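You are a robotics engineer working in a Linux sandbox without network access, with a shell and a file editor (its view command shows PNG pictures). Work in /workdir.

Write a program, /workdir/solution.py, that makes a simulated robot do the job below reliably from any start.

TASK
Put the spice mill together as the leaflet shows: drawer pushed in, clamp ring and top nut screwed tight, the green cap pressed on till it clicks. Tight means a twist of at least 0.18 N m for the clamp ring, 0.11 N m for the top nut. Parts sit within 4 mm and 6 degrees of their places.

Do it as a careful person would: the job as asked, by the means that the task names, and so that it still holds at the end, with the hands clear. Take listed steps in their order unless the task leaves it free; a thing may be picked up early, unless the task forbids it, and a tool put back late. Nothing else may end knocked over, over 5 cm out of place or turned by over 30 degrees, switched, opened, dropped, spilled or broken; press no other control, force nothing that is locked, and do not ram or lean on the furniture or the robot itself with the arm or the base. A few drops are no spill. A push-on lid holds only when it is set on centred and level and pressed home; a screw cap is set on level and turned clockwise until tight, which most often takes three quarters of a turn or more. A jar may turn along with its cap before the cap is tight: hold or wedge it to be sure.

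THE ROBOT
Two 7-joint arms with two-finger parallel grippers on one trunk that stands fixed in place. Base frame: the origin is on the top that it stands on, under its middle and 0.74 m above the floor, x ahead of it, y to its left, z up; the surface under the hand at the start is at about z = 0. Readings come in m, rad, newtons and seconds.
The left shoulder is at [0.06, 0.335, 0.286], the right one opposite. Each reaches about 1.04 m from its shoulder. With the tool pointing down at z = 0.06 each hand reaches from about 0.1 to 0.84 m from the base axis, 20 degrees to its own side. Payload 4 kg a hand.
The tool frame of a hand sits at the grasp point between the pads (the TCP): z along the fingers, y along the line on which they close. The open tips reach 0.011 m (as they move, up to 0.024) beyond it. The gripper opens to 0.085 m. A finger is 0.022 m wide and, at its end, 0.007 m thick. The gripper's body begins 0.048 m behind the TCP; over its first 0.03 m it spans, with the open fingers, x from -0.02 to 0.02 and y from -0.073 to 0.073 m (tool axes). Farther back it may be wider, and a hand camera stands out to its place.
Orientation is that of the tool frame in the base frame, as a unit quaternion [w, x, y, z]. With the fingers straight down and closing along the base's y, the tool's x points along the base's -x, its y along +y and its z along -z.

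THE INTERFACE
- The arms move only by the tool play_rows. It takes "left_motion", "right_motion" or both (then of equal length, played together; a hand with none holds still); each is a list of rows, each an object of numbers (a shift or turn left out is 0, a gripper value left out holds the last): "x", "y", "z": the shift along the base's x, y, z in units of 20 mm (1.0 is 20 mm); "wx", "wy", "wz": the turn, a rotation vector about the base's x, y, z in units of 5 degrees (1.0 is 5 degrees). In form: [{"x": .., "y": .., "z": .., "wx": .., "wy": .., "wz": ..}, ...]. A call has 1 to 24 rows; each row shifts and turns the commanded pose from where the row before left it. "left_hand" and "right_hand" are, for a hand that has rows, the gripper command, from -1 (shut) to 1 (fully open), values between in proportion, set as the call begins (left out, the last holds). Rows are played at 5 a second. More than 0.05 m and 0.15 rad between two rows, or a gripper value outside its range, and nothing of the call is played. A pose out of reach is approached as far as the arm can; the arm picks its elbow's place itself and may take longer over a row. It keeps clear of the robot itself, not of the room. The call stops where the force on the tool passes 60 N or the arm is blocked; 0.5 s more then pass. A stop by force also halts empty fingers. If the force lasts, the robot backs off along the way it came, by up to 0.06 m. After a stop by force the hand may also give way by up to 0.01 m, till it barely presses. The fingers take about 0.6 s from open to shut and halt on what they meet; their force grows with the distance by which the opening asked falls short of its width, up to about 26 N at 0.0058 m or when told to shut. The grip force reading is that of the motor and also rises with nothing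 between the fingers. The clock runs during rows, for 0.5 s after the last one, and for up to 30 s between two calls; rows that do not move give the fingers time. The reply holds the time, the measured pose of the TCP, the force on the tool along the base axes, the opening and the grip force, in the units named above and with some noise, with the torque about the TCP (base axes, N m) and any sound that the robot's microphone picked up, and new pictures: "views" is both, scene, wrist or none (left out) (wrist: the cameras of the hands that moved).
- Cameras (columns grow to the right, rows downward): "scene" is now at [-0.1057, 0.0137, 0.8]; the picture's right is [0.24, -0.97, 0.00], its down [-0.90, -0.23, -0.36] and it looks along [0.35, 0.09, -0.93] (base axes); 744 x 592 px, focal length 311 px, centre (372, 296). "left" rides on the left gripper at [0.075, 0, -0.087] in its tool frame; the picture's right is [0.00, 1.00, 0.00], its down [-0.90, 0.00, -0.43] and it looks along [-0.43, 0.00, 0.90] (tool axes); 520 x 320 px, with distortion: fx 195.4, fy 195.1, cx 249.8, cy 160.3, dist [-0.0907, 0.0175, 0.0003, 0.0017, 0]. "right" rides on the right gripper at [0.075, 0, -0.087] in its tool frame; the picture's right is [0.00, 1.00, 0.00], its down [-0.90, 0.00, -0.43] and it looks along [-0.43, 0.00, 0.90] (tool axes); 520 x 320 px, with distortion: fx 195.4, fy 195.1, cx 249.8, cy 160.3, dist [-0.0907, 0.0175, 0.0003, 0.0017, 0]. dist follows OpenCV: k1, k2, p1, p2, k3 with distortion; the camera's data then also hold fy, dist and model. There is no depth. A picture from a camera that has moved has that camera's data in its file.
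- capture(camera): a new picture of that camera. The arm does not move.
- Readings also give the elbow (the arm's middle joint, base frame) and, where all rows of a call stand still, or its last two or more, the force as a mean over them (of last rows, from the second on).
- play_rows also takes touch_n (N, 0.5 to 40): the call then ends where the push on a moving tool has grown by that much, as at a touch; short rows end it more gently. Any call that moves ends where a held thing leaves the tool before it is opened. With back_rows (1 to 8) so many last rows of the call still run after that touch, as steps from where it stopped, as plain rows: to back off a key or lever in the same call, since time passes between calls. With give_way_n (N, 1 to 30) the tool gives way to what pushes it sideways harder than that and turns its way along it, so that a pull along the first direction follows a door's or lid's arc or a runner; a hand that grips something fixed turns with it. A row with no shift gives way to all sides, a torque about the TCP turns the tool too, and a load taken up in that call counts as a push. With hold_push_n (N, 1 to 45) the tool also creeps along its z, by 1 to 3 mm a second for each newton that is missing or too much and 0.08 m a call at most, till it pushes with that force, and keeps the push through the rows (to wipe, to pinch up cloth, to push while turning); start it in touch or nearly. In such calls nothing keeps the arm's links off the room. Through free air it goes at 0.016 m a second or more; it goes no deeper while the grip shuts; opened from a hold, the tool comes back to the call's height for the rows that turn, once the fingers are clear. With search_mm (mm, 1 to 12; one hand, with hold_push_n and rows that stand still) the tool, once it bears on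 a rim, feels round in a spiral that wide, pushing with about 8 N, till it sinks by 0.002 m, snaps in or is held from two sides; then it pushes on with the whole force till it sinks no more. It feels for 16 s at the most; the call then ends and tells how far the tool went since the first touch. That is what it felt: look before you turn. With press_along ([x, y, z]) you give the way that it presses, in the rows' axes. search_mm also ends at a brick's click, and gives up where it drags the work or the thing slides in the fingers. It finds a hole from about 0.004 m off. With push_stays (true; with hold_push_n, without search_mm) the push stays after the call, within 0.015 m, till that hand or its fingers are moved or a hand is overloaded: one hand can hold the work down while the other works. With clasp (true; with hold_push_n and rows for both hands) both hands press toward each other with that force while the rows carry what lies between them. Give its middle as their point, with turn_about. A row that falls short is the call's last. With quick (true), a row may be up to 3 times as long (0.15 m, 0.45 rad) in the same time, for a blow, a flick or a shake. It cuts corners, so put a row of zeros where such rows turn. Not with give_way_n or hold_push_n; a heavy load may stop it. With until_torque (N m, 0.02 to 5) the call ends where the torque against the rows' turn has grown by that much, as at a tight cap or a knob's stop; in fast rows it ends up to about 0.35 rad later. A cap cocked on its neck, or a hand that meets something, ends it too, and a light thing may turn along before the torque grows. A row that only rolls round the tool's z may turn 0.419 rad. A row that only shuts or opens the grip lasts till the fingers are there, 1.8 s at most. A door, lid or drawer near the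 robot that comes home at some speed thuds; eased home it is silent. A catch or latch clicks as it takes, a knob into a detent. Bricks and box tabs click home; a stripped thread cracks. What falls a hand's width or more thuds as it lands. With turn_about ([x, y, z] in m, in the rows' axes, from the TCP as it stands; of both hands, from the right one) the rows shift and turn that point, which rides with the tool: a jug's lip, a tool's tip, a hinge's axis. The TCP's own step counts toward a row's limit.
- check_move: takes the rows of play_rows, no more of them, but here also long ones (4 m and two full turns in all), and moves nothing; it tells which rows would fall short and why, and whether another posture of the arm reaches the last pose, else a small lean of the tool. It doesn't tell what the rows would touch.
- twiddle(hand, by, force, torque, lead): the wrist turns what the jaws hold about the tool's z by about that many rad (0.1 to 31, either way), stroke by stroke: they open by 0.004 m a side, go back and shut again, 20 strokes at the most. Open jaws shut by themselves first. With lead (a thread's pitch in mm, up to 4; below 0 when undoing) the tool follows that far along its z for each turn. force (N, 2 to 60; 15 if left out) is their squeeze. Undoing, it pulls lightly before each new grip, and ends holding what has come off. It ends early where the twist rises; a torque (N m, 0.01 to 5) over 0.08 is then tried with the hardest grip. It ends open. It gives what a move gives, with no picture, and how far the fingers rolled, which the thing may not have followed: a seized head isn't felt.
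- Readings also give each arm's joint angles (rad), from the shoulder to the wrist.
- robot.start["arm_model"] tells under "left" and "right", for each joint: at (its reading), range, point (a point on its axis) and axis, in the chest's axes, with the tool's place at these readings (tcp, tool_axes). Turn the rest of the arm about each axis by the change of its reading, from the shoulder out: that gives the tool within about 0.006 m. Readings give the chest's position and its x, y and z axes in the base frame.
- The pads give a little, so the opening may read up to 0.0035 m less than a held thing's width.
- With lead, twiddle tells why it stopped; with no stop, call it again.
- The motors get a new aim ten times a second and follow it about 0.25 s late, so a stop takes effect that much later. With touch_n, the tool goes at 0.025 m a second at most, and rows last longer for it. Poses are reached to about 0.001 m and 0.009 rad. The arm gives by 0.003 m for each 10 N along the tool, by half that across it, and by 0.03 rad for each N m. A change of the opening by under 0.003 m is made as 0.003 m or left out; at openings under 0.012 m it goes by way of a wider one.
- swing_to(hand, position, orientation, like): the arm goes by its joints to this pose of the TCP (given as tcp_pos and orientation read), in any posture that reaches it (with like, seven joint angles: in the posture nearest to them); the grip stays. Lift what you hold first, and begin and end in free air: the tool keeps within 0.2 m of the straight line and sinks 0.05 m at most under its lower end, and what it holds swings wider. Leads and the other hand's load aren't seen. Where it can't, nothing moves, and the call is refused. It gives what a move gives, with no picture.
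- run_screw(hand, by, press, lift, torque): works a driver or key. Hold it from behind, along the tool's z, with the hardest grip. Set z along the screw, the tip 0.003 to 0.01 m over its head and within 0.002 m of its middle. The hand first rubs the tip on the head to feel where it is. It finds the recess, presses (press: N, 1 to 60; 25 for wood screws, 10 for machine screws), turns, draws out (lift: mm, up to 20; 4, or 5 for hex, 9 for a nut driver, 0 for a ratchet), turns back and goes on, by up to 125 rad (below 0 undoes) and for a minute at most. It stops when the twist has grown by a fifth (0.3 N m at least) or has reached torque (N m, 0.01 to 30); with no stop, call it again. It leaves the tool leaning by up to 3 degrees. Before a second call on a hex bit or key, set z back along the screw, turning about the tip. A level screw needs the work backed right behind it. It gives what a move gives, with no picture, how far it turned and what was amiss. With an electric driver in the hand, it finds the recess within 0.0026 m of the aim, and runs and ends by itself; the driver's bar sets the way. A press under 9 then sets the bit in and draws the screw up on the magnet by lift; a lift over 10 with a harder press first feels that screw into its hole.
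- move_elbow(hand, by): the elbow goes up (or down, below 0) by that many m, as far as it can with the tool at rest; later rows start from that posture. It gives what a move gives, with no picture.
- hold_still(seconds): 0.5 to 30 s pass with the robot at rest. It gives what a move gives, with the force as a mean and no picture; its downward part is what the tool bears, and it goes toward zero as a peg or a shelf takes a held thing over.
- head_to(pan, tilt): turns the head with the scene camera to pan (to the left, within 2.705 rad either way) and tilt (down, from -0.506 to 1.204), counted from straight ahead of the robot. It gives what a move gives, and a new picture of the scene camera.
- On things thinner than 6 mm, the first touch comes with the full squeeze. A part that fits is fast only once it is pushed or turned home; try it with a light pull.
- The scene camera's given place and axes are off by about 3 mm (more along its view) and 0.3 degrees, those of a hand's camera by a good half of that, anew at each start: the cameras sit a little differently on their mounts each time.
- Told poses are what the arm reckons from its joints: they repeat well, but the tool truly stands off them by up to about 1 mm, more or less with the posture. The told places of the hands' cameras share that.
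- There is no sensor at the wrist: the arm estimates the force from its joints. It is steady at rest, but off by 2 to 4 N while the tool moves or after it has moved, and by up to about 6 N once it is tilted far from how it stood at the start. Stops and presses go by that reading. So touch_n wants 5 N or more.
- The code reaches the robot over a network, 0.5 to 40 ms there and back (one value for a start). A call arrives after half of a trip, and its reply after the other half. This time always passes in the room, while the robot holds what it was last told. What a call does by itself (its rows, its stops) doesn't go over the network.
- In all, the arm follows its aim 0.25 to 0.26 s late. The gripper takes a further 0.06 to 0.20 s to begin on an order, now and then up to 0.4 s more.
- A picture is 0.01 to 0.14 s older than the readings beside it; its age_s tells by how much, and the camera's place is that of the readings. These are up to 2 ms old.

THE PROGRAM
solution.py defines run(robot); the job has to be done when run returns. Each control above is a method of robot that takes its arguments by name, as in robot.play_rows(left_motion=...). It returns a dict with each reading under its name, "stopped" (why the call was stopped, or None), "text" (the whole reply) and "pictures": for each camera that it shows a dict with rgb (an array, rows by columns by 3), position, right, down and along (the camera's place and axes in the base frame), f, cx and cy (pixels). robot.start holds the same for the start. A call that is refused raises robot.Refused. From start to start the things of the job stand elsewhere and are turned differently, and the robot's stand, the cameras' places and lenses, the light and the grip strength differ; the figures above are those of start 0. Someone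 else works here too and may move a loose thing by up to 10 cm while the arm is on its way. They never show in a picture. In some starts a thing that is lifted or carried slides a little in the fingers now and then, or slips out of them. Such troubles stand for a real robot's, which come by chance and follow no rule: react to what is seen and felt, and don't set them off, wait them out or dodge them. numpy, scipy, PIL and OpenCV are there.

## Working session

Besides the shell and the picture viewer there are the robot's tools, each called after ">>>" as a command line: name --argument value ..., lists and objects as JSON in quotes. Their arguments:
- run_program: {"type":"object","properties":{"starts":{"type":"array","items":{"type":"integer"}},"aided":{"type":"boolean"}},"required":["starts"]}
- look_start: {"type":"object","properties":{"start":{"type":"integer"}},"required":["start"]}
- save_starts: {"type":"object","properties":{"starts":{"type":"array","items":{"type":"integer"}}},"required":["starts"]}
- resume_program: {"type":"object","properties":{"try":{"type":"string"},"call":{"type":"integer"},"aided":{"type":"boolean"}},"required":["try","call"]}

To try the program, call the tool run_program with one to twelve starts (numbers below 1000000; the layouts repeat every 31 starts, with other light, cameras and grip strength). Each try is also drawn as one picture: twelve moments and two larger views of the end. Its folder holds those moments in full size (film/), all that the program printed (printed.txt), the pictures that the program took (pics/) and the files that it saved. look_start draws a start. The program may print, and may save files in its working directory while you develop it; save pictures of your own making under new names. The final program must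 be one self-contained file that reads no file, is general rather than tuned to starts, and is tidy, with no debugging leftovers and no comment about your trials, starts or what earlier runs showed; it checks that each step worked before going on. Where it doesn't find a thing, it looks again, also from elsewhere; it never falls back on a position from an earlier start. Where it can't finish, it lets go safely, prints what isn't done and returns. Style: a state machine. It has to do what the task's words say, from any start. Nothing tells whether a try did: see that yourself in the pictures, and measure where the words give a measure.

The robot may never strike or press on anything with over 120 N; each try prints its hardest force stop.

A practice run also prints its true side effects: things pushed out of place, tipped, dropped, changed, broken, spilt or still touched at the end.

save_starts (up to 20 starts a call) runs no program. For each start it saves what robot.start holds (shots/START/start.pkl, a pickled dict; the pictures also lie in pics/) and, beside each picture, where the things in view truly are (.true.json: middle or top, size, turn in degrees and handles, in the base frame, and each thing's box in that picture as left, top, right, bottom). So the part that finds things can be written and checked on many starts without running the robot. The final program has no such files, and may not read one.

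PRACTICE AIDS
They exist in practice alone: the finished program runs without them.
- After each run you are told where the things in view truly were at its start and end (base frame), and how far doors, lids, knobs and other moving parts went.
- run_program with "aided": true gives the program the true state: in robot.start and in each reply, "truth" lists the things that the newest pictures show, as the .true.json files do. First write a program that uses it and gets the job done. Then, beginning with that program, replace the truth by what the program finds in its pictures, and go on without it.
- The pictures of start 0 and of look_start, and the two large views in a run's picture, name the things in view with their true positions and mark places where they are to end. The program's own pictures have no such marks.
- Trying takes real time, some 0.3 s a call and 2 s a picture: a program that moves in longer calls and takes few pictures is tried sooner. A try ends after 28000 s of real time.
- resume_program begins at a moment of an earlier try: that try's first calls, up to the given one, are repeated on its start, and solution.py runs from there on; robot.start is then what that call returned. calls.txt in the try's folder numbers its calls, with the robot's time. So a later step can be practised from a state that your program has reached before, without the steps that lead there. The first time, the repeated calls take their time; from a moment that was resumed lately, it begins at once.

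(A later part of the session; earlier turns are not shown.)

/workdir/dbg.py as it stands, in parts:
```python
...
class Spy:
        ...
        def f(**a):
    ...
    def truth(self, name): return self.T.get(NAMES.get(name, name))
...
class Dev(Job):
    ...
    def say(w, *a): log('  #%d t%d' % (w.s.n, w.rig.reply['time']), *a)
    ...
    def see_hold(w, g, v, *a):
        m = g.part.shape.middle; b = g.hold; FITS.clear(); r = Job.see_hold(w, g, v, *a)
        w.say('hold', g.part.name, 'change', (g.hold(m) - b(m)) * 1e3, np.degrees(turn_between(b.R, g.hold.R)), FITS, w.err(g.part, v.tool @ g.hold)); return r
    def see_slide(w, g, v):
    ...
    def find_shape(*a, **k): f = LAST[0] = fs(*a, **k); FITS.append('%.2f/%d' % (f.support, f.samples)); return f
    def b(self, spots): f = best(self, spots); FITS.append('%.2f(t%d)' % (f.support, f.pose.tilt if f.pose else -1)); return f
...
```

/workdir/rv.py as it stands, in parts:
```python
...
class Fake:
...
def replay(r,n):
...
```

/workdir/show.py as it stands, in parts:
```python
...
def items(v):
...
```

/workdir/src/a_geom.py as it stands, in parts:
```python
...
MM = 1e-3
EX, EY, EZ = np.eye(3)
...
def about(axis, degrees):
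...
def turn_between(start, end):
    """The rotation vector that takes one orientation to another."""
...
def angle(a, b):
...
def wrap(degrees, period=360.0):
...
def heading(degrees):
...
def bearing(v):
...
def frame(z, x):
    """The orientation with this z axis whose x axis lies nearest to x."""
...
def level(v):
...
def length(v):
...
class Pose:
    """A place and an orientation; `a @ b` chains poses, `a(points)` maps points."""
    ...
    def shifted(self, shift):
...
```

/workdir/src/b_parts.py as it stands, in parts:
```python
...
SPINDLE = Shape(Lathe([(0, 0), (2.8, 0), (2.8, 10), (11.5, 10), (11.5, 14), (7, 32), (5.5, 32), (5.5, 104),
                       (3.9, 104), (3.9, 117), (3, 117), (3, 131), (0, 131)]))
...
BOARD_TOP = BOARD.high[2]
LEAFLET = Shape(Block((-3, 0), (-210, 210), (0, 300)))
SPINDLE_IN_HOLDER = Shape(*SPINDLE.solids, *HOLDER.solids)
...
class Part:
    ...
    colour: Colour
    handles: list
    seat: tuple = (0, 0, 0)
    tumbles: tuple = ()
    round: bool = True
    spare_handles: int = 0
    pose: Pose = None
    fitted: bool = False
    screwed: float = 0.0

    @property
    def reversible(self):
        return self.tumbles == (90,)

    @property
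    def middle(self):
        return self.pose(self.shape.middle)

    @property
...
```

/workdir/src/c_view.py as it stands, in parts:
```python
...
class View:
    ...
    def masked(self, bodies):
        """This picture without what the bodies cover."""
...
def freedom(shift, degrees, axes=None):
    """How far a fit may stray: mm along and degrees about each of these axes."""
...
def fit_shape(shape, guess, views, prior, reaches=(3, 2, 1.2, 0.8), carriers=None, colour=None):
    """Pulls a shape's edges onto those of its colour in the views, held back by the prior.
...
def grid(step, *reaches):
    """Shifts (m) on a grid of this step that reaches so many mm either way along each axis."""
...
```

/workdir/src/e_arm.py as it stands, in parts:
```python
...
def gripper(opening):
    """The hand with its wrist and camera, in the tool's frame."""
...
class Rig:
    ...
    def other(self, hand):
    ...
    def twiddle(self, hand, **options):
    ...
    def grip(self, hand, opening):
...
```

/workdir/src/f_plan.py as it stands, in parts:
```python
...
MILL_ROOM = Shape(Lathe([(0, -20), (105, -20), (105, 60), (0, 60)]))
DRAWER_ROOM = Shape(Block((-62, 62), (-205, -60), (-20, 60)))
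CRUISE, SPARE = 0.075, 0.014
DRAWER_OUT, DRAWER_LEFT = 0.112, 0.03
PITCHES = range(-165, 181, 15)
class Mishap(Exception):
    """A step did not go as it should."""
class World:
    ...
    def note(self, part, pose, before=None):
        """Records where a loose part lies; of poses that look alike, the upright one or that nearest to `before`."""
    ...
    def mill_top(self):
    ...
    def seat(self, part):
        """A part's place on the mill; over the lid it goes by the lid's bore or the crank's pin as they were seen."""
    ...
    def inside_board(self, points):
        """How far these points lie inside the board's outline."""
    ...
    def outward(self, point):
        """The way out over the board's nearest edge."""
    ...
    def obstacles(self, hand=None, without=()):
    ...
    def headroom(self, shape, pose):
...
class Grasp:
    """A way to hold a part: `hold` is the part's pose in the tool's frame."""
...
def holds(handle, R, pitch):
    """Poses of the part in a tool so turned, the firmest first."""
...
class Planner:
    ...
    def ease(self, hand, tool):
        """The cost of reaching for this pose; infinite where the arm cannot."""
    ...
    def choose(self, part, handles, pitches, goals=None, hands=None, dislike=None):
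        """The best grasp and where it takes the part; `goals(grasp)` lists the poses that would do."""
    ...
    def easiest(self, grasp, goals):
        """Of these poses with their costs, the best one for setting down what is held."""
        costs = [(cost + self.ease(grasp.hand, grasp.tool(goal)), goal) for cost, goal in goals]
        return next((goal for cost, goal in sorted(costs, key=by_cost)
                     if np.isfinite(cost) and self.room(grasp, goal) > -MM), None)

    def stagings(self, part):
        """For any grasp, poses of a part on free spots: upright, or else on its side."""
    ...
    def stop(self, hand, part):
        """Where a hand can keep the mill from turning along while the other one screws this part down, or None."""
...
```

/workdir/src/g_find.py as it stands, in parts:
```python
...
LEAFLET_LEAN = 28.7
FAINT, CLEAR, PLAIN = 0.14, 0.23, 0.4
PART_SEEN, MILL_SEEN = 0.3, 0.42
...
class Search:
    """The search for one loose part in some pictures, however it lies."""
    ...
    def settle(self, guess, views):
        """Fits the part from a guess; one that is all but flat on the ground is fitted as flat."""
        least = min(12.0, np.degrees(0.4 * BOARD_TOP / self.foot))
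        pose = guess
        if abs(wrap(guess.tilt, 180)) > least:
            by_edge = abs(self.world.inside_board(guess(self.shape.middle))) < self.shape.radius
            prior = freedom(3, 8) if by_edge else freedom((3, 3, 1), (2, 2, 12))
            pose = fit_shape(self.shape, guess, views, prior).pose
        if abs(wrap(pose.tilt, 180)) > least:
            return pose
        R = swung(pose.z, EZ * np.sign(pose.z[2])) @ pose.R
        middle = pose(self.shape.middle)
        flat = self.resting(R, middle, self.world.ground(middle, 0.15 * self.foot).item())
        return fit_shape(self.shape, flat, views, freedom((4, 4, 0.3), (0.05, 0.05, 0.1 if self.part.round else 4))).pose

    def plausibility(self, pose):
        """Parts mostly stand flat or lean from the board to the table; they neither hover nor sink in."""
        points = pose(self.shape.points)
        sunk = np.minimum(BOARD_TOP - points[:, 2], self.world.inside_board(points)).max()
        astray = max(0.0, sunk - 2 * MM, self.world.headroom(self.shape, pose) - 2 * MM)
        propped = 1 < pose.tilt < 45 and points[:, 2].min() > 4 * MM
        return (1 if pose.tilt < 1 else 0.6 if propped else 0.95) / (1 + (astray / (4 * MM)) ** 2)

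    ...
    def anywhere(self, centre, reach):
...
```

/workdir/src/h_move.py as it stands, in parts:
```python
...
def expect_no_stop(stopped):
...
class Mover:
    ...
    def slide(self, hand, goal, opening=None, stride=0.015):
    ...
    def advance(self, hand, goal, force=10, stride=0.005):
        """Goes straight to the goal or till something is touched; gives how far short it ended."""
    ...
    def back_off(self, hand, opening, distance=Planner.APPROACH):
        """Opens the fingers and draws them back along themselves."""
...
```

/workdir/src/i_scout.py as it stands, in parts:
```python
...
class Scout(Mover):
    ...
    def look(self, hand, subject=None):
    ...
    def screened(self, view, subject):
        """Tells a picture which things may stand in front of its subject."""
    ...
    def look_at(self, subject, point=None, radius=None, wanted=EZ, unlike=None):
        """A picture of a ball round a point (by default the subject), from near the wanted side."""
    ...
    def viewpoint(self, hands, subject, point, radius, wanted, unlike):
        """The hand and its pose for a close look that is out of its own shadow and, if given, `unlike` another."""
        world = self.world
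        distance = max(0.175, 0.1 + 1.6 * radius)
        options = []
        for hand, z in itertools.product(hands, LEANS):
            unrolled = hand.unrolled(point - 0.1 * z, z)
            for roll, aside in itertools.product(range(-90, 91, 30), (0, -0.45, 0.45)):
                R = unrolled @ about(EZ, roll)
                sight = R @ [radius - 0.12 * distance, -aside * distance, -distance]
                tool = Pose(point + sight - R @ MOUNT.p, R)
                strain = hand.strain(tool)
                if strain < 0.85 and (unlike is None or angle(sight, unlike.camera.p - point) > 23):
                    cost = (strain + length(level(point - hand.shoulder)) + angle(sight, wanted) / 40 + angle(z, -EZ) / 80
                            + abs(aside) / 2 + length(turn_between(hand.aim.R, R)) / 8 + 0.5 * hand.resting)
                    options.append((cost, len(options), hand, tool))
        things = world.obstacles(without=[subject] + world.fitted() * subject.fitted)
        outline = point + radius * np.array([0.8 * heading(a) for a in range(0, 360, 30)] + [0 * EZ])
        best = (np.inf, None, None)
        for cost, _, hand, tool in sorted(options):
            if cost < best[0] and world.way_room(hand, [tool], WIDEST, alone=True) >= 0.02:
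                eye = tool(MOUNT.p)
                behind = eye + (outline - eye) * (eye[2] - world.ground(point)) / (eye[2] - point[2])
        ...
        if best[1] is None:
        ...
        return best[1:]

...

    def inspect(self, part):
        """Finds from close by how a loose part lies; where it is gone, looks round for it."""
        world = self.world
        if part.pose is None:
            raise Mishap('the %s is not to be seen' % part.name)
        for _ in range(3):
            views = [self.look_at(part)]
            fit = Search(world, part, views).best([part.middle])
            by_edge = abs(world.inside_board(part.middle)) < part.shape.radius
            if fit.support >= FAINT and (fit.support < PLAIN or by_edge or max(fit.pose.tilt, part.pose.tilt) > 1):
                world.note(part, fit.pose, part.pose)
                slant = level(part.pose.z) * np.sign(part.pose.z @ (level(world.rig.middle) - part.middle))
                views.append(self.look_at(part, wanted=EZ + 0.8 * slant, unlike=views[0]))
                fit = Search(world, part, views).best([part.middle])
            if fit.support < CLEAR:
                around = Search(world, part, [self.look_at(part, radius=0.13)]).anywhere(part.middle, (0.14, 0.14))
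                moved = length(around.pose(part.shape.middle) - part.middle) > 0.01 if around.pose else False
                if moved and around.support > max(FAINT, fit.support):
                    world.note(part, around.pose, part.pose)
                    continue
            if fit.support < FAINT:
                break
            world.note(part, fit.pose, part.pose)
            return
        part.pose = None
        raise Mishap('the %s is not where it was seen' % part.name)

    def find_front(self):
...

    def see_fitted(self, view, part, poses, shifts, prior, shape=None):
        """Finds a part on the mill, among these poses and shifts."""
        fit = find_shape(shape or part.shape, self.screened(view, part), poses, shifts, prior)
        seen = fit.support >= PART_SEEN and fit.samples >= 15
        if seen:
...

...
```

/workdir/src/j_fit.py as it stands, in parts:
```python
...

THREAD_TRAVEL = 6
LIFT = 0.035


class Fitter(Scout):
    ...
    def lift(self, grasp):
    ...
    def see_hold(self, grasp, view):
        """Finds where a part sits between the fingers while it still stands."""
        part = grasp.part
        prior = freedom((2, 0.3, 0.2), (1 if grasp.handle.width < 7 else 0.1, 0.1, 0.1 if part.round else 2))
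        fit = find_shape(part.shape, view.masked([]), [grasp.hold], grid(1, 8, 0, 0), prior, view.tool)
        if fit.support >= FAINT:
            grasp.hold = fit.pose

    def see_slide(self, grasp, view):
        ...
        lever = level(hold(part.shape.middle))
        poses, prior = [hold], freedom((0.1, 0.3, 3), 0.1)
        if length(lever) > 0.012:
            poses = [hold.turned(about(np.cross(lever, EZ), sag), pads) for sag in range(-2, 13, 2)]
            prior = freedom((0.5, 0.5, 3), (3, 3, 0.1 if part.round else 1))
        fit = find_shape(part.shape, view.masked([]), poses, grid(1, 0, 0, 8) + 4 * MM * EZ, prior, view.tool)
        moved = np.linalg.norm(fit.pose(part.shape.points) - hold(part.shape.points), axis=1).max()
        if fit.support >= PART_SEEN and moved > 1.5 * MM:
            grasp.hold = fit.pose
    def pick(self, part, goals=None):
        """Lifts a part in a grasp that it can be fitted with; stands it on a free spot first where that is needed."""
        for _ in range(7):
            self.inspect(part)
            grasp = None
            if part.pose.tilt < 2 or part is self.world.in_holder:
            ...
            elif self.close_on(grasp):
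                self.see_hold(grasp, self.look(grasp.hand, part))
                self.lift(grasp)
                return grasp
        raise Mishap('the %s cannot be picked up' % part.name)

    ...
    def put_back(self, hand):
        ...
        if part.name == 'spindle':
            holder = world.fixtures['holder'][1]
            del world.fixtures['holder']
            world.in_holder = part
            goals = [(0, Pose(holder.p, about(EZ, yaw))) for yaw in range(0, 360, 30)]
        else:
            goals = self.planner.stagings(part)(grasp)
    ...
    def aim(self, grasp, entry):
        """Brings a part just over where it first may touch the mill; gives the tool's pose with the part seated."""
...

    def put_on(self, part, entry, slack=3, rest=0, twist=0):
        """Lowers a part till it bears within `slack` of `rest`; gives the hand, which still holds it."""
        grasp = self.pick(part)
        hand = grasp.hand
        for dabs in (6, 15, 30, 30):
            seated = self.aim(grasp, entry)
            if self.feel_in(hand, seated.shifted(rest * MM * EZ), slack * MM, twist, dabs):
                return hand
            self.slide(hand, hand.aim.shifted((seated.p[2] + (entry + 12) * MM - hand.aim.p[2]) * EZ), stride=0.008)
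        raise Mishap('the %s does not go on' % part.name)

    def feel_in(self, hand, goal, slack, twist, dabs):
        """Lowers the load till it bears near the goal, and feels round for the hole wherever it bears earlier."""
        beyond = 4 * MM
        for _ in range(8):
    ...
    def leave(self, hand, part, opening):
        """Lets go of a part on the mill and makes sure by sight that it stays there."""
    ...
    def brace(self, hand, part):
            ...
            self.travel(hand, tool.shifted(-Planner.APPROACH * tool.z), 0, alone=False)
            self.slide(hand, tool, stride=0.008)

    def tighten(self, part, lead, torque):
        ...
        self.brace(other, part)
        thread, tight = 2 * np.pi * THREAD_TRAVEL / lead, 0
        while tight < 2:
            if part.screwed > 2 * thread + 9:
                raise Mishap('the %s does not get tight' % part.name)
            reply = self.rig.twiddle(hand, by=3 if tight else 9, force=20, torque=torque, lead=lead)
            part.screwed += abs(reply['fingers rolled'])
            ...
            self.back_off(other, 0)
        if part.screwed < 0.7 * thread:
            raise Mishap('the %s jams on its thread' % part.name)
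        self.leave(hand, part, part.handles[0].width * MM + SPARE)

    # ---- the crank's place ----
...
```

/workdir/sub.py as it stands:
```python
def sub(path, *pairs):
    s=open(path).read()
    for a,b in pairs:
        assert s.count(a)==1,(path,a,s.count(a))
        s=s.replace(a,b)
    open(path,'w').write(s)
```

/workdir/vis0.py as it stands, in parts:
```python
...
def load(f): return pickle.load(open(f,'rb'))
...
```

```bash
cd /workdir; python3 - <<'E'
from sub import sub
sub('src/b_parts.py',("    screwed: float = 0.0\n","    screwed: float = 0.0\n    misses: int = 0\n"))
sub('src/g_find.py',
('''        least = min(12.0, np.degrees(0.4 * BOARD_TOP / self.foot))
        pose = guess
        if abs(wrap(guess.tilt, 180)) > least:
''','''        least = min(12.0, np.degrees(0.4 * BOARD_TOP / self.foot))
        pose = guess
        if self.shape is SPINDLE_IN_HOLDER:
            least = 2.0
            pose = fit_shape(self.shape, guess, views, freedom((5, 5, 0.3), (5, 5, 0.1)), (6, 4, 3, 2, 1.2, 0.8)).pose
        elif abs(wrap(guess.tilt, 180)) > least:
'''),
("        propped = 1 < pose.tilt < 45 and points[:, 2].min() > 4 * MM\n","        propped = 1 < pose.tilt < 45 and points[:, 2].min() > 4 * MM and self.shape is not SPINDLE_IN_HOLDER\n"))
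sub('src/i_scout.py',
("        distance = max(0.175, 0.1 + 1.6 * radius)\n","        distance = max(0.175, 0.1 + 1.6 * radius)\n        slant = 25 if subject is world.in_holder else 0\n"),
('''                    cost = (strain + length(level(point - hand.shoulder)) + angle(sight, wanted) / 40 + angle(z, -EZ) / 80
                            + abs(aside) / 2 + length(turn_between(hand.aim.R, R)) / 8 + 0.5 * hand.resting)''',
'''                    cost = (strain + length(level(point - hand.shoulder)) + abs(angle(sight, wanted) - slant) / 40
                            + angle(z, -EZ) / 80 + abs(aside) / 2 + length(turn_between(hand.aim.R, R)) / 8
                            + 0.5 * hand.resting)'''),
('''    def inspect(self, part):
        """Finds from close by how a loose part lies; where it is gone, looks round for it."""
        world = self.world
        if part.pose is None:
            raise Mishap('the %s is not to be seen' % part.name)
        for _ in range(3):
            views = [self.look_at(part)]
            fit = Search(world, part, views).best([part.middle])
            by_edge = abs(world.inside_board(part.middle)) < part.shape.radius
            if fit.support >= FAINT and (fit.support < PLAIN or by_edge or max(fit.pose.tilt, part.pose.tilt) > 1):
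                world.note(part, fit.pose, part.pose)
                slant = level(part.pose.z) * np.sign(part.pose.z @ (level(world.rig.middle) - part.middle))
                views.append(self.look_at(part, wanted=EZ + 0.8 * slant, unlike=views[0]))
                fit = Search(world, part, views).best([part.middle])
            if fit.support < CLEAR:
                around = Search(world, part, [self.look_at(part, radius=0.13)]).anywhere(part.middle, (0.14, 0.14))
                moved = length(around.pose(part.shape.middle) - part.middle) > 0.01 if around.pose else False
                if moved and around.support > max(FAINT, fit.support):
                    world.note(part, around.pose, part.pose)
                    continue
            if fit.support < FAINT:
                break
            world.note(part, fit.pose, part.pose)
            return
        part.pose = None
        raise Mishap('the %s is not where it was seen' % part.name)
''','''    def fit_closely(self, part):
        """Fits a loose part to a close picture, and to a second one unless it is plain and flat.

        A part that was missed before is looked at from a new side.
        """
        world = self.world
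        views = [self.look_at(part, wanted=EZ + 0.5 * bool(part.misses) * heading(130 * part.misses))]
        fit = Search(world, part, views).best([part.middle])
        by_edge = abs(world.inside_board(part.middle)) < part.shape.radius
        if fit.support < FAINT or (fit.support >= PLAIN and not by_edge and max(fit.pose.tilt, part.pose.tilt) <= 1):
            return fit
        world.note(part, fit.pose, part.pose)
        slant = level(part.pose.z) * np.sign(part.pose.z @ (level(world.rig.middle) - part.middle))
        views.append(self.look_at(part, wanted=EZ + 0.8 * slant, unlike=views[0]))
        return Search(world, part, views).best([part.middle])

    def inspect(self, part):
        """Finds from close by how a loose part lies; where it is gone, looks round for it."""
        world = self.world
        if part.pose is None:
            raise Mishap('the %s is not to be seen' % part.name)
        for _ in range(3):
            fit = self.fit_closely(part)
            if fit.support < CLEAR:
                around = Search(world, part, [self.look_at(part, radius=0.13)]).anywhere(part.middle, (0.14, 0.14))
                if around.support > max(FAINT, fit.support) and length(around.pose(part.shape.middle) - part.middle) > 0.01:
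                    world.note(part, around.pose, part.pose)
                    continue
                fit = around if fit.support < FAINT else fit
            if fit.support < FAINT:
                break
            world.note(part, fit.pose, part.pose)
            return
        part.pose, part.misses = None, part.misses + 1
        raise Mishap('the %s is not where it was seen' % part.name)
'''),
('''    def see_fitted(self, view, part, poses, shifts, prior, shape=None):
        """Finds a part on the mill, among these poses and shifts."""
        fit = find_shape(shape or part.shape, self.screened(view, part), poses, shifts, prior)''',
'''    def see_fitted(self, view, part, poses, shifts, prior, shape=None):
        """Finds a part on the mill, or another shape in its stead, among these poses and shifts."""
        fit = find_shape(shape or part.shape, self.screened(view, part), poses, shifts, prior,
                         colour=None if shape else part.tint)'''))
sub('src/f_plan.py',
('''        costs = [(cost + self.ease(grasp.hand, grasp.tool(goal)), goal) for cost, goal in goals]
        return next((goal for cost, goal in sorted(costs, key=by_cost)
                     if np.isfinite(cost) and self.room(grasp, goal) > -MM), None)
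''','''        shape, things = gripper(grasp.opening), self.world.obstacles()
        best = (np.inf, None)
        for cost, goal in sorted(((cost + self.ease(grasp.hand, grasp.tool(goal)), goal) for cost, goal in goals), key=by_cost):
            if cost < best[0]:
                tool = grasp.tool(goal)
                room = min(self.world.room(shape, tool, things, 0.008), self.world.headroom(shape, tool) + 0.008)
                best = min(best, (cost + (0.008 - room) / MM, goal), key=by_cost)
        return best[1]
'''))
sub('src/j_fit.py',
("THREAD_TRAVEL = 6\nLIFT = 0.035\n","THREAD_TRAVEL = 6\nLIFT = 0.035\nHOLD_MARGIN = 0.12\n"),
('''        """Finds where a part sits between the fingers while it still stands."""
        part = grasp.part
        prior = freedom((2, 0.3, 0.2), (1 if grasp.handle.width < 7 else 0.1, 0.1, 0.1 if part.round else 2))
        fit = find_shape(part.shape, view.masked([]), [grasp.hold], grid(1, 8, 0, 0), prior, view.tool)
        if fit.support >= FAINT:
            grasp.hold = fit.pose
''','''        """Finds where a part sits between the fingers while it still stands; False if that is far from the aim."""
        part = grasp.part
        prior = freedom((2, 0.3, 0.2), (1 if grasp.handle.width < 7 else 0.1, 0.1, 0.1 if part.round else 2))
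        fit = find_shape(part.shape, view.masked([]), [grasp.hold], grid(1, 12, 0, 0), prior, view.tool, margin=HOLD_MARGIN)
        astray = (fit.pose.p - grasp.hold.p) * EX
        if fit.support < PART_SEEN:
            return True
        if length(astray) > 3.5 * MM:
            return False
        trust = min(0.6, 2 * (fit.support - PART_SEEN))
        grasp.hold = fit.pose.shifted((trust - 1) * astray)
        return True
'''),
('''        poses, prior = [hold], freedom((0.1, 0.3, 3), 0.1)
''','''        poses, prior, least = [hold], freedom((0.1, 0.3, 3), 0.1), 2.5 * MM
'''),
('''            prior = freedom((0.5, 0.5, 3), (3, 3, 0.1 if part.round else 1))
        fit = find_shape(part.shape, view.masked([]), poses, grid(1, 0, 0, 8) + 4 * MM * EZ, prior, view.tool)
''','''            prior, least = freedom((0.5, 0.5, 3), (3, 3, 0.1 if part.round else 1)), 1.5 * MM
        shifts = grid(1, 0, 0, 8) + 4 * MM * EZ
        fit = find_shape(part.shape, view.masked([]), poses, shifts, prior, view.tool, margin=HOLD_MARGIN)
'''),
("        if fit.support >= PART_SEEN and moved > 1.5 * MM:","        if fit.support >= PART_SEEN and moved > least:"),
('''        for _ in range(7):
            self.inspect(part)
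            grasp = None''','''        doubted = False
        for _ in range(7):
            self.inspect(part)
            grasp = None'''),
('''                self.see_hold(grasp, self.look(grasp.hand, part))
                self.lift(grasp)
                return grasp
''','''                if self.see_hold(grasp, self.look(grasp.hand, part)) or doubted:
                    self.lift(grasp)
                    return grasp
                self.back_off(grasp.hand, grasp.opening)
                doubted = True
'''),
('''        part = grasp.part
        part.pose = hand.pose @ grasp.hold
        if world.box.pose and length(level(part.middle - world.box.pose.p)) < 0.12:
            rise = world.mill_top() + 0.015 - part.pose(part.shape.points)[:, 2].min()
''','''        part, pose = grasp.part, hand.pose @ grasp.hold
        if world.box.pose and length(level(pose(part.shape.middle) - world.box.pose.p)) < 0.12:
            rise = world.mill_top() + 0.015 - pose(part.shape.points)[:, 2].min()
'''),
('''            holder = world.fixtures['holder'][1]
            del world.fixtures['holder']
            world.in_holder = part
            goals = [(0, Pose(holder.p, about(EZ, yaw))) for yaw in range(0, 360, 30)]
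''','''            world.fixtures.pop('holder', None)
            world.in_holder = part
            goals = [(0, Pose(part.pose.p, about(EZ, yaw))) for yaw in range(0, 360, 30)]
'''),
("    def put_on(self, part, entry, slack=3, rest=0, twist=0):","    def put_on(self, part, entry, slack=3.5, rest=0, twist=0):"),
('''        grasp = self.pick(part)
        hand = grasp.hand
        for _ in range(4):
            seated, snaps = self.aim(grasp, entry), self.rig.snaps
            for force in (12, 18):
                self.advance(hand, seated.shifted(-8 * MM * EZ), force, MM)
                if self.rig.snaps > snaps:
                    self.leave(hand, part, self.settle(hand).opening)
                    return
            self.slide(hand, seated.shifted((entry + 12) * MM * EZ), stride=0.005)
        raise Mishap('the %s does not click' % part.name)
''','''        snaps = self.rig.snaps
        hand = self.put_on(part, entry, rest=1)
        for force in (14, 20, 26):
            if self.rig.snaps == snaps:
                self.advance(hand, hand.aim.shifted(-15 * MM * EZ), force, MM)
        if self.rig.snaps == snaps:
            raise Mishap('the %s does not click' % part.name)
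        self.leave(hand, part, self.settle(hand).opening)
'''),
('''            self.slide(hand, tool, stride=0.008)
''','''            if self.advance(hand, tool, 8) > 3 * MM:
                self.slide(hand, hand.aim.shifted(-2 * MM * tool.z))
'''),
('''        thread, tight = 2 * np.pi * THREAD_TRAVEL / lead, 0
        while tight < 2:
            if part.screwed > 2 * thread + 9:
                raise Mishap('the %s does not get tight' % part.name)
''','''        thread, tight = 2 * np.pi * THREAD_TRAVEL / lead, 0
        while tight < 2 and part.screwed < thread + 12:
'''),
('''        if part.screwed < 0.7 * thread:
            raise Mishap('the %s jams on its thread' % part.name)
        self.leave(hand, part, part.handles[0].width * MM + SPARE)
''','''        if tight < 2 or part.screwed < 0.7 * thread:
            self.unscrew(hand, part, lead)
            raise Mishap('the %s does not run down its thread' % part.name)
        self.leave(hand, part, part.handles[0].width * MM + SPARE)

    def unscrew(self, hand, part, lead):
        """Takes a part off its thread again and keeps it in the fingers."""
        handle, left = part.handles[0], part.screwed + 3
        while left > 1:
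            rolled = abs(self.rig.twiddle(hand, by=-min(left, 12), force=20, lead=-lead)['fingers rolled'])
            left = 0 if hand.opening < handle.width * MM + 2 * MM or rolled < 1 else left - rolled
        expect_no_stop(self.rig.grip(hand, 0))
        part.fitted, part.screwed = False, 0.0
        hand.load = Grasp(part, handle, hand, holds(handle, frame(-EZ, EX), 0)[0], 0, handle.width * MM + SPARE)
'''))
sub('dbg.py',("w.say('hold', g.part.name, 'change',","w.say('hold', g.part.name, r, 'seen', (LAST[0].pose(m) - b(m))[:1] * 1e3, 'change',"))
E
cat > t.py <<'E'
from rv import *
for r,groups in (('030_start41',[(153,),(155,),(182,),(184,),(182,184),(186,),(188,),(192,),(218,),(220,),(222,),(226,),(218,226)]),('030_start5',[(162,),(164,),(162,164)])):
  for ns in groups:
    vs=[replay(r,n) for n in ns]; w=vs[0][0]
    p=w.world.parts['spindle']; t=w.s.truth('spindle'); c=np.array(t['centre'])
    t0=time.time(); S=Search(w.world,p,[v[1] for v in vs]); f=S.best([c])
    print(r,ns,'q %.2f'%f.support,(f.pose(SPINDLE.middle)-c)*1e3,'tilt %.1f'%f.pose.tilt,bearing(f.pose.z)//1,t['tilt'],'%.1fs'%(time.time()-t0))
E
python3 t.py
```

```text
030_start41 (153,) q 0.12 [ 3.1 10.5 -0.5] tilt 3.7 101.0 5 0.1s
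030_start41 (155,) q 0.44 [ 2.3 -1.6 -0.5] tilt 5.3 -108.0 5 0.0s
030_start41 (182,) q 0.21 [-1.7 -5.9 -0.5] tilt 3.5 119.0 5 0.1s
030_start41 (184,) q 0.27 [-2.3  0.3 -0.5] tilt 5.0 -119.0 5 0.0s
030_start41 (182, 184) q 0.30 [-0.7 -0.2 -0.5] tilt 4.9 -127.0 5 0.1s
030_start41 (186,) q 0.24 [ 9.4 11.7 -0.5] tilt 2.4 6.0 5 0.1s
030_start41 (188,) q 0.09 [11.9 12.4 -0.5] tilt 3.4 -75.0 5 0.1s
030_start41 (192,) q 0.38 [10.   6.  -0.5] tilt 2.4 -36.0 5 0.1s
030_start41 (218,) q 0.24 [ 1.1  3.7 -0.5] tilt 2.2 -158.0 5 0.0s
030_start41 (220,) q 0.26 [15.3  5.7 -0.5] tilt 2.4 12.0 5 0.1s
030_start41 (222,) q 0.07 [ 0.8  6.8 -0.5] tilt 4.4 3.0 5 0.1s
030_start41 (226,) q 0.42 [ 7.   0.8 -0.5] tilt 4.1 -75.0 5 0.1s
030_start41 (218, 226) q 0.36 [ 0.1  1.3 -0.5] tilt 5.0 -131.0 5 0.1s
030_start5 (162,) q 0.22 [ 2.7  1.6 -0.5] tilt 3.0 91.0 0 0.0s
030_start5 (164,) q 0.30 [-0.6  0.5 -0.5] tilt 0.0 22.0 0 0.0s
030_start5 (162, 164) q 0.29 [ 0.  -0.8 -0.5] tilt 0.0 87.0 0 0.1s
```

```bash
cd /workdir; python3 - <<'E'
from sub import sub
sub('src/i_scout.py',
('''        by_edge = abs(world.inside_board(part.middle)) < part.shape.radius
        if fit.support < FAINT or (fit.support >= PLAIN and not by_edge and max(fit.pose.tilt, part.pose.tilt) <= 1):
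            return fit
''','''        may_lean = abs(world.inside_board(part.middle)) < part.shape.radius or part is world.in_holder
        if fit.support < FAINT or (fit.support >= PLAIN and not may_lean and max(fit.pose.tilt, part.pose.tilt) <= 1):
            return fit
'''))
E
head -50 t2.py; echo ----; head -40 t3.py; echo ----; head -50 t4.py; echo ---; head -60 t5.py; echo; cat both; cat fake.py | head -80
```

```text
from sv import *
BASE=Shape(Lathe([(0,0),(48,0),(48,300),(0,300)]))
ims=[]
for s,n in ((44,'hopper'),(40,'hopper'),(7,'hopper'),(7,'drawer'),(35,'drawer'),(44,'drawer')):
    vs,T,W=setup(s)
    for v in vs: v.mask([pose((sh if sh is LEAFLET else BASE).points) for sh,pose in W.fixtures.values()])
    for v in vs: v.mask([tpose(T['spice mill box'],BOX)(BOX.points)])
    W.fixtures['clutter']=(find_clutter(W,vs),Pose())
    S=Search(W,W.parts[n],vs); sp=S.likely_spots(W.board.p,(.27,.53),3); c=np.array(T[NAMES.get(n,n)]['centre']); f=S.fit_near(level(c),False)
    print(n,c,np.round((sp-c)[:,:2]*1e3).tolist(),round(f.support,2),np.round((f.pose(S.shape.middle)-c)*1e3),round(f.pose.tilt))
    for v in f.views[:2]: ims.append(label(overlay(v,[(S.shape,f.pose)],c,0.18,300),f'{s} {v.name}'))
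tile(ims,6,'pics/a.png')
----
from sv import *
ims=[]
for s in map(int,sys.argv[1:]):
    vs,T,W=setup(s); d=glob.glob(f'runs/*_start{s}/T0.pkl')[0][:-7]
        cs=[kept(f) for f in sorted(glob.glob(f'{d}/cu_{n}?.pkl'))]
        if not cs: continue
        t=T[NAMES.get(n,n)]
        for v in cs:
            v.white=min(vs,key=lambda u:abs(u.focal[0]-v.focal[0])).white
            v.screens=[(q.shape,tpose(T[NAMES.get(m,m)],q.shape)) for m,q in W.parts.items() if m!=n]
        o='%d %-6s true %3d'%(s,n[:6],t['tilt'])
        for use in ([cs[:1],cs] if len(cs)>1 else [cs]):
            t0=time.time(); LOG.clear(); S=Search(W,p,use); f=S.find(np.array(t['centre']),(0.04,0.04),2)
            o+=' | t%3d e%s q%2d alt %s %.1fs'%(f.pose.tilt,np.round((f.pose(p.shape.middle)-t['centre'])*1e3).astype(int),f.support*100,[(int(g.pose.tilt),int(g.support*100)) for g in LOG if g is not f][:2],time.time()-t0)
        print(o)
        if n in('cap','top nut'):
            for v in cs: Image.fromarray(np.vstack([label(overlay(v,it,np.array(t['centre']),0.04,130),'%d %d/%d'%(s,f.pose.tilt,t['tilt'])) for it in ([],[(p.shape,f.pose)])])).save(f'pics/fp_{n[:3]}{s}_{v.name[-1]}.png')
----
from sv import *
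for s in map(int,sys.argv[1:]):
    vs,sc,T=data(s); t0=time.time(); b=find_board(sc); l=find_leaflet(sc,b.pose); r=fit_shape(BOARD,b.pose,vs,freedom((10,10,.1),(.01,.01,1)),(8,5,3,2,1.2))
    print(s,'board',round(b.support,2),b.pose.p,round(b.pose.yaw,1),'ref',round(r.support,2),(r.pose.p-b.pose.p)*1e3,'leaflet',round(l.support,2),l.samples,b.pose.inv(l.pose.p),round(time.time()-t0,1))
---
from rv import *
ims=[]
for n in (141,144,146,245,355):
    w,v,h=replay('029_start8',n); d=w.world.parts['drawer']; pose=v.tool@h.load.hold if h.load else d.pose
    ims.append(full(v,[(DRAWER,pose)],k=1.3))
w,v,h=replay('029_start8',448); w.screened(v,w.world.box); ims.append(full(v,[(BOX,w.world.box.pose)],k=1.3))
tile(ims,2,'pics/a.png')

#!/bin/sh
export OMP_NUM_THREADS=1 OPENBLAS_NUM_THREADS=1
python3 $1 $2 > /tmp/o1 2>&1 & python3 $1 $3 > /tmp/o2 2>&1; wait; cat /tmp/o1 /tmp/o2
"""kinematic stand-in: checks that code runs (no pictures)"""
import sys,pickle,numpy as np,json,time
exec(compile(open('solution.py').read(),'solution.py','exec'))
class Fake:
    class Refused(Exception): pass
    def __init__(s,n):
        s.start=pickle.load(open(f'shots/{n}/start.pkl','rb')); T={}
        for c in ['scene','left','right']:
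            for t in json.load(open(f'shots/{n}/pics/000_{c}.true.json'))['things']: T[t['name']]=t
        s.start['truth']=list(T.values())
if __name__=='__main__':
    for n in range(16):
        w=Worker(Spy(Fake(n))); from_truth(w)
        for h in w.rig.hands: h.pose=h.aim=w.resting_pose(h)
        t=time.time(); site,bl=w.planner.site(); print(n,site.p,round(site.yaw),site is w.world.box.pose,[b.name for b in bl],round(time.time()-t,1))
```

```bash
cd /workdir; cat > tp.py <<'E'
"""planner check on true layouts"""
from rv import *
def layout(s):
    f=Fake(); f.start=load('/workdir/shots/%d/start.pkl'%s); T={}
    for c in ['scene','left','right']:
        for t in json.load(open(f'shots/{s}/pics/000_{c}.true.json'))['things']: T[t['name']]=t
    sp=Spy(f); sp.T=T; w=Dev(sp); W=w.world
    for h in w.rig.hands: h.pose=h.aim=h.rest
    b=T.get('white work board'); W.board=Pose([*b['centre'][:2],0]) if b else Pose([.34,.1,0])
    l=T.get('spice mill leaflet'); W.fixtures['leaflet']=(LEAFLET,Pose([W.board.p[0]+.14+.028,l['centre'][1] if l else W.board.p[1]+.19,0],about(EY,LEAFLET_LEAN)))
    for n,p in W.parts.items():
        t=sp.truth(n)
        if not t: continue
        c=np.array(t['centre']); R=about(EZ,t['yaw'])
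        if 1<t['tilt']<45: R=about(np.cross(EZ,W.outward(c)),t['tilt'])@R
        elif t['tilt']>=45: R=R@about(EX,t['tilt'])
        pose=Pose(c-R@p.shape.middle,R)
        if t['tilt']<=1 or t['tilt']>=45: pose=pose.shifted(-W.headroom(p.shape,pose)*EZ)
        W.note(p,pose)
    return w
if __name__=='__main__':
  for s in eval(sys.argv[1]):
    w=layout(s); W=w.world; P=w.planner; o=[]; t0=time.time()
    site,bl=P.site(); W.reserved=[(MILL_ROOM,site),(DRAWER_ROOM,site)]
    for p in bl:
        g,goal=P.choose(p,p.handles,PITCHES,P.stagings(p)); o.append('clear %s %s'%(p.name,g and g.pitch))
        if g: p.pose=goal
    if site is not W.box.pose:
        g,goal=P.choose(W.box,W.box.handles,PITCHES,lambda g:[(0,site)]); o.append('box %s'%(g and g.pitch)); W.box.pose=site
    W.box.fitted=True
    for n,p in list(W.parts.items())[1:]:
        if p.pose is None: o.append(n+' ?'); p.pose=W.seat(p); p.fitted=True; continue
        for k in range(4):
            goals=(lambda g:[(0,W.seat(p)@Pose([0,-DRAWER_OUT,0]))]) if n=='drawer' else None
            g=P.choose(p,p.fitting_handles,[0],goals)[0] if p.pose.tilt<2 else None
            if g: break
            g2,goal=P.choose(p,p.handles,PITCHES,P.stagings(p)); o.append('%s:%s'%(n[:6],'%s%d'%(g2.hand.name[0],g2.pitch) if g2 else 'NONE'))
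            if not g2: break
            W.note(p,goal)
        p.pose=W.seat(p); p.fitted=True
        if n=='spindle': W.in_holder=None
        if n in('clamp ring','top nut') and g:
            st=P.stop(w.rig.other(g.hand),p)
            o.append('brace' if st else 'NOBRACE '+n)
    print(s,np.round(site.p*1e3),round(site.yaw),', '.join(o),'%.0fs'%(time.time()-t0),flush=True)
E
./both tp.py "range(0,8)" "range(8,16)"
```

```text
0 [270. 150.  12.] -60 box 0, brace, hopper:r0, crank:r-30, brace, knob:r-15, cap:NONE 16s
1 [ 290. -110.   12.] -60 box 0, brace, crank:l-15, top nut ? 5s
2 [320.   0.  12.] -75 box 0, brace, hopper:l-15, lock c:l-15, top nu:NONE, knob:r45 11s
3 [310.  40.  12.] -90 box 0, drawer:l0, burr r:l-15, brace, hopper:r0, brace 11s
4 [310.  10.  12.] -90 box 0, drawer:l0, clamp :l-30, brace, crank:l0, brace 11s
5 [310.  50.  12.] -90 box 0, burr r:l-30, clamp :l-15, brace, hopper:l-15, top nu:r-30, brace, knob:l90, knob:r45 17s
6 [290. 130.  12.] -75 box 0, burr r:l-15, brace, hopper:r0, lock c:l-30, brace 12s
7 [310.  90.  12.] -90 box 0, drawer:l0, burr r:l-15, brace, crank:r-15, lock c:l-30, brace 10s
8 [320.  10.  12.] -90 box 0, drawer:l-15, NOBRACE clamp ring, brace, knob:l-15 9s
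9 [330.  40.  12.] -75 box 0, burr r:l-15, clamp :l-15, brace, crank:r-30, brace 11s
10 [310.  10.  12.] -90 box 0, brace, brace 5s
11 [330. 110.  12.] 15 box 0, brace, hopper:l0, lock c:l-30, brace 9s
12 [220. -80.  12.] -165 box 0, brace, crank:r-30, top nut ?, cap:l-90, cap:r-90, cap:r-90, cap:r-90 8s
13 [310.  30.  12.] 165 clear lid 0, box 0, burr r:l-45, brace, hopper:l0, brace, cap:r90, cap:r90, cap:r90, cap:r90 18s
14 [330.   0.  12.] -135 box 0, drawer:l-15, brace, crank:r-45, top nu:r-15, brace 10s
15 [320.  60.  12.] -75 box 0, brace, hopper:r0, crank:r-30, lock c:l-15, brace 14s
```

```bash
cd /workdir && ls && wc -l src/*.py && cat mk && cat tp.py
```

```text
bak
both
dbg.py
dev.py
dv1.py
ex.py
ex1.py
ex2.py
ex3.py
ex4.py
ex5.py
ex6.py
ex7.py
exlib.py
fake.py
fitdim.py
kin0.py
lib0.py
mk
pics
runs
rv.py
shots
show.py
solution.py
src
start0
sub.py
sv.py
t.py
t2.py
t3.py
t4.py
t5.py
tab.py
tp.py
v1.py
vis0.py
   253 src/a_geom.py
   124 src/b_parts.py
   240 src/c_view.py
   234 src/e_arm.py
   453 src/f_plan.py
   227 src/g_find.py
    58 src/h_move.py
   253 src/i_scout.py
   432 src/j_fit.py
   123 src/k_job.py
  2397 total
#!/bin/sh
# mk            -> clean final program;  mk dev "python lines" -> with logging
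cd /workdir
if [ "$1" = dev ]; then (cat src/[a-y]_*.py dbg.py; echo "$2") > solution.py; else cat src/[a-y]_*.py > solution.py; fi
python3 -c "import ast;ast.parse(open('solution.py').read())"; python3 -m pyflakes solution.py 2>/dev/null | head
"""planner check on true layouts"""
from rv import *
def layout(s):
    f=Fake(); f.start=load('/workdir/shots/%d/start.pkl'%s); T={}
    for c in ['scene','left','right']:
        for t in json.load(open(f'shots/{s}/pics/000_{c}.true.json'))['things']: T[t['name']]=t
    sp=Spy(f); sp.T=T; w=Dev(sp); W=w.world
    for h in w.rig.hands: h.pose=h.aim=h.rest
    b=T.get('white work board'); W.board=Pose([*b['centre'][:2],0]) if b else Pose([.34,.1,0])
    l=T.get('spice mill leaflet'); W.fixtures['leaflet']=(LEAFLET,Pose([W.board.p[0]+.14+.028,l['centre'][1] if l else W.board.p[1]+.19,0],about(EY,LEAFLET_LEAN)))
        t=sp.truth(n)
        if not t: continue
        c=np.array(t['centre']); R=about(EZ,t['yaw'])
        if 1<t['tilt']<45: R=about(np.cross(EZ,W.outward(c)),t['tilt'])@R
        elif t['tilt']>=45: R=R@about(EX,t['tilt'])
        pose=Pose(c-R@p.shape.middle,R)
        if t['tilt']<=1 or t['tilt']>=45: pose=pose.shifted(-W.headroom(p.shape,pose)*EZ)
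        W.note(p,pose)
    return w
if __name__=='__main__':
  for s in eval(sys.argv[1]):
    w=layout(s); W=w.world; P=w.planner; o=[]; t0=time.time()
    site,bl=P.site(); W.reserved=[(MILL_ROOM,site),(DRAWER_ROOM,site)]
    for p in bl:
        g,goal=P.choose(p,p.handles,PITCHES,P.stagings(p)); o.append('clear %s %s'%(p.name,g and g.pitch))
        if g: p.pose=goal
    if site is not W.box.pose:
        g,goal=P.choose(W.box,W.box.handles,PITCHES,lambda g:[(0,site)]); o.append('box %s'%(g and g.pitch)); W.box.pose=site
    W.box.fitted=True
    for n,p in list(W.parts.items())[1:]:
        if p.pose is None: o.append(n+' ?'); p.pose=W.seat(p); p.fitted=True; continue
        for k in range(4):
            goals=(lambda g:[(0,W.seat(p)@Pose([0,-DRAWER_OUT,0]))]) if n=='drawer' else None
            g=P.choose(p,p.fitting_handles,[0],goals)[0] if p.pose.tilt<2 else None
            if g: break
            g2,goal=P.choose(p,p.handles,PITCHES,P.stagings(p)); o.append('%s:%s'%(n[:6],'%s%d'%(g2.hand.name[0],g2.pitch) if g2 else 'NONE'))
            if not g2: break
            W.note(p,goal)
        p.pose=W.seat(p); p.fitted=True
        if n=='spindle': W.in_holder=None
        if n in('clamp ring','top nut') and g:
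            st=P.stop(w.rig.other(g.hand),p)
            o.append('brace' if st else 'NOBRACE '+n)
    print(s,np.round(site.p*1e3),round(site.yaw),', '.join(o),'%.0fs'%(time.time()-t0),flush=True)
```

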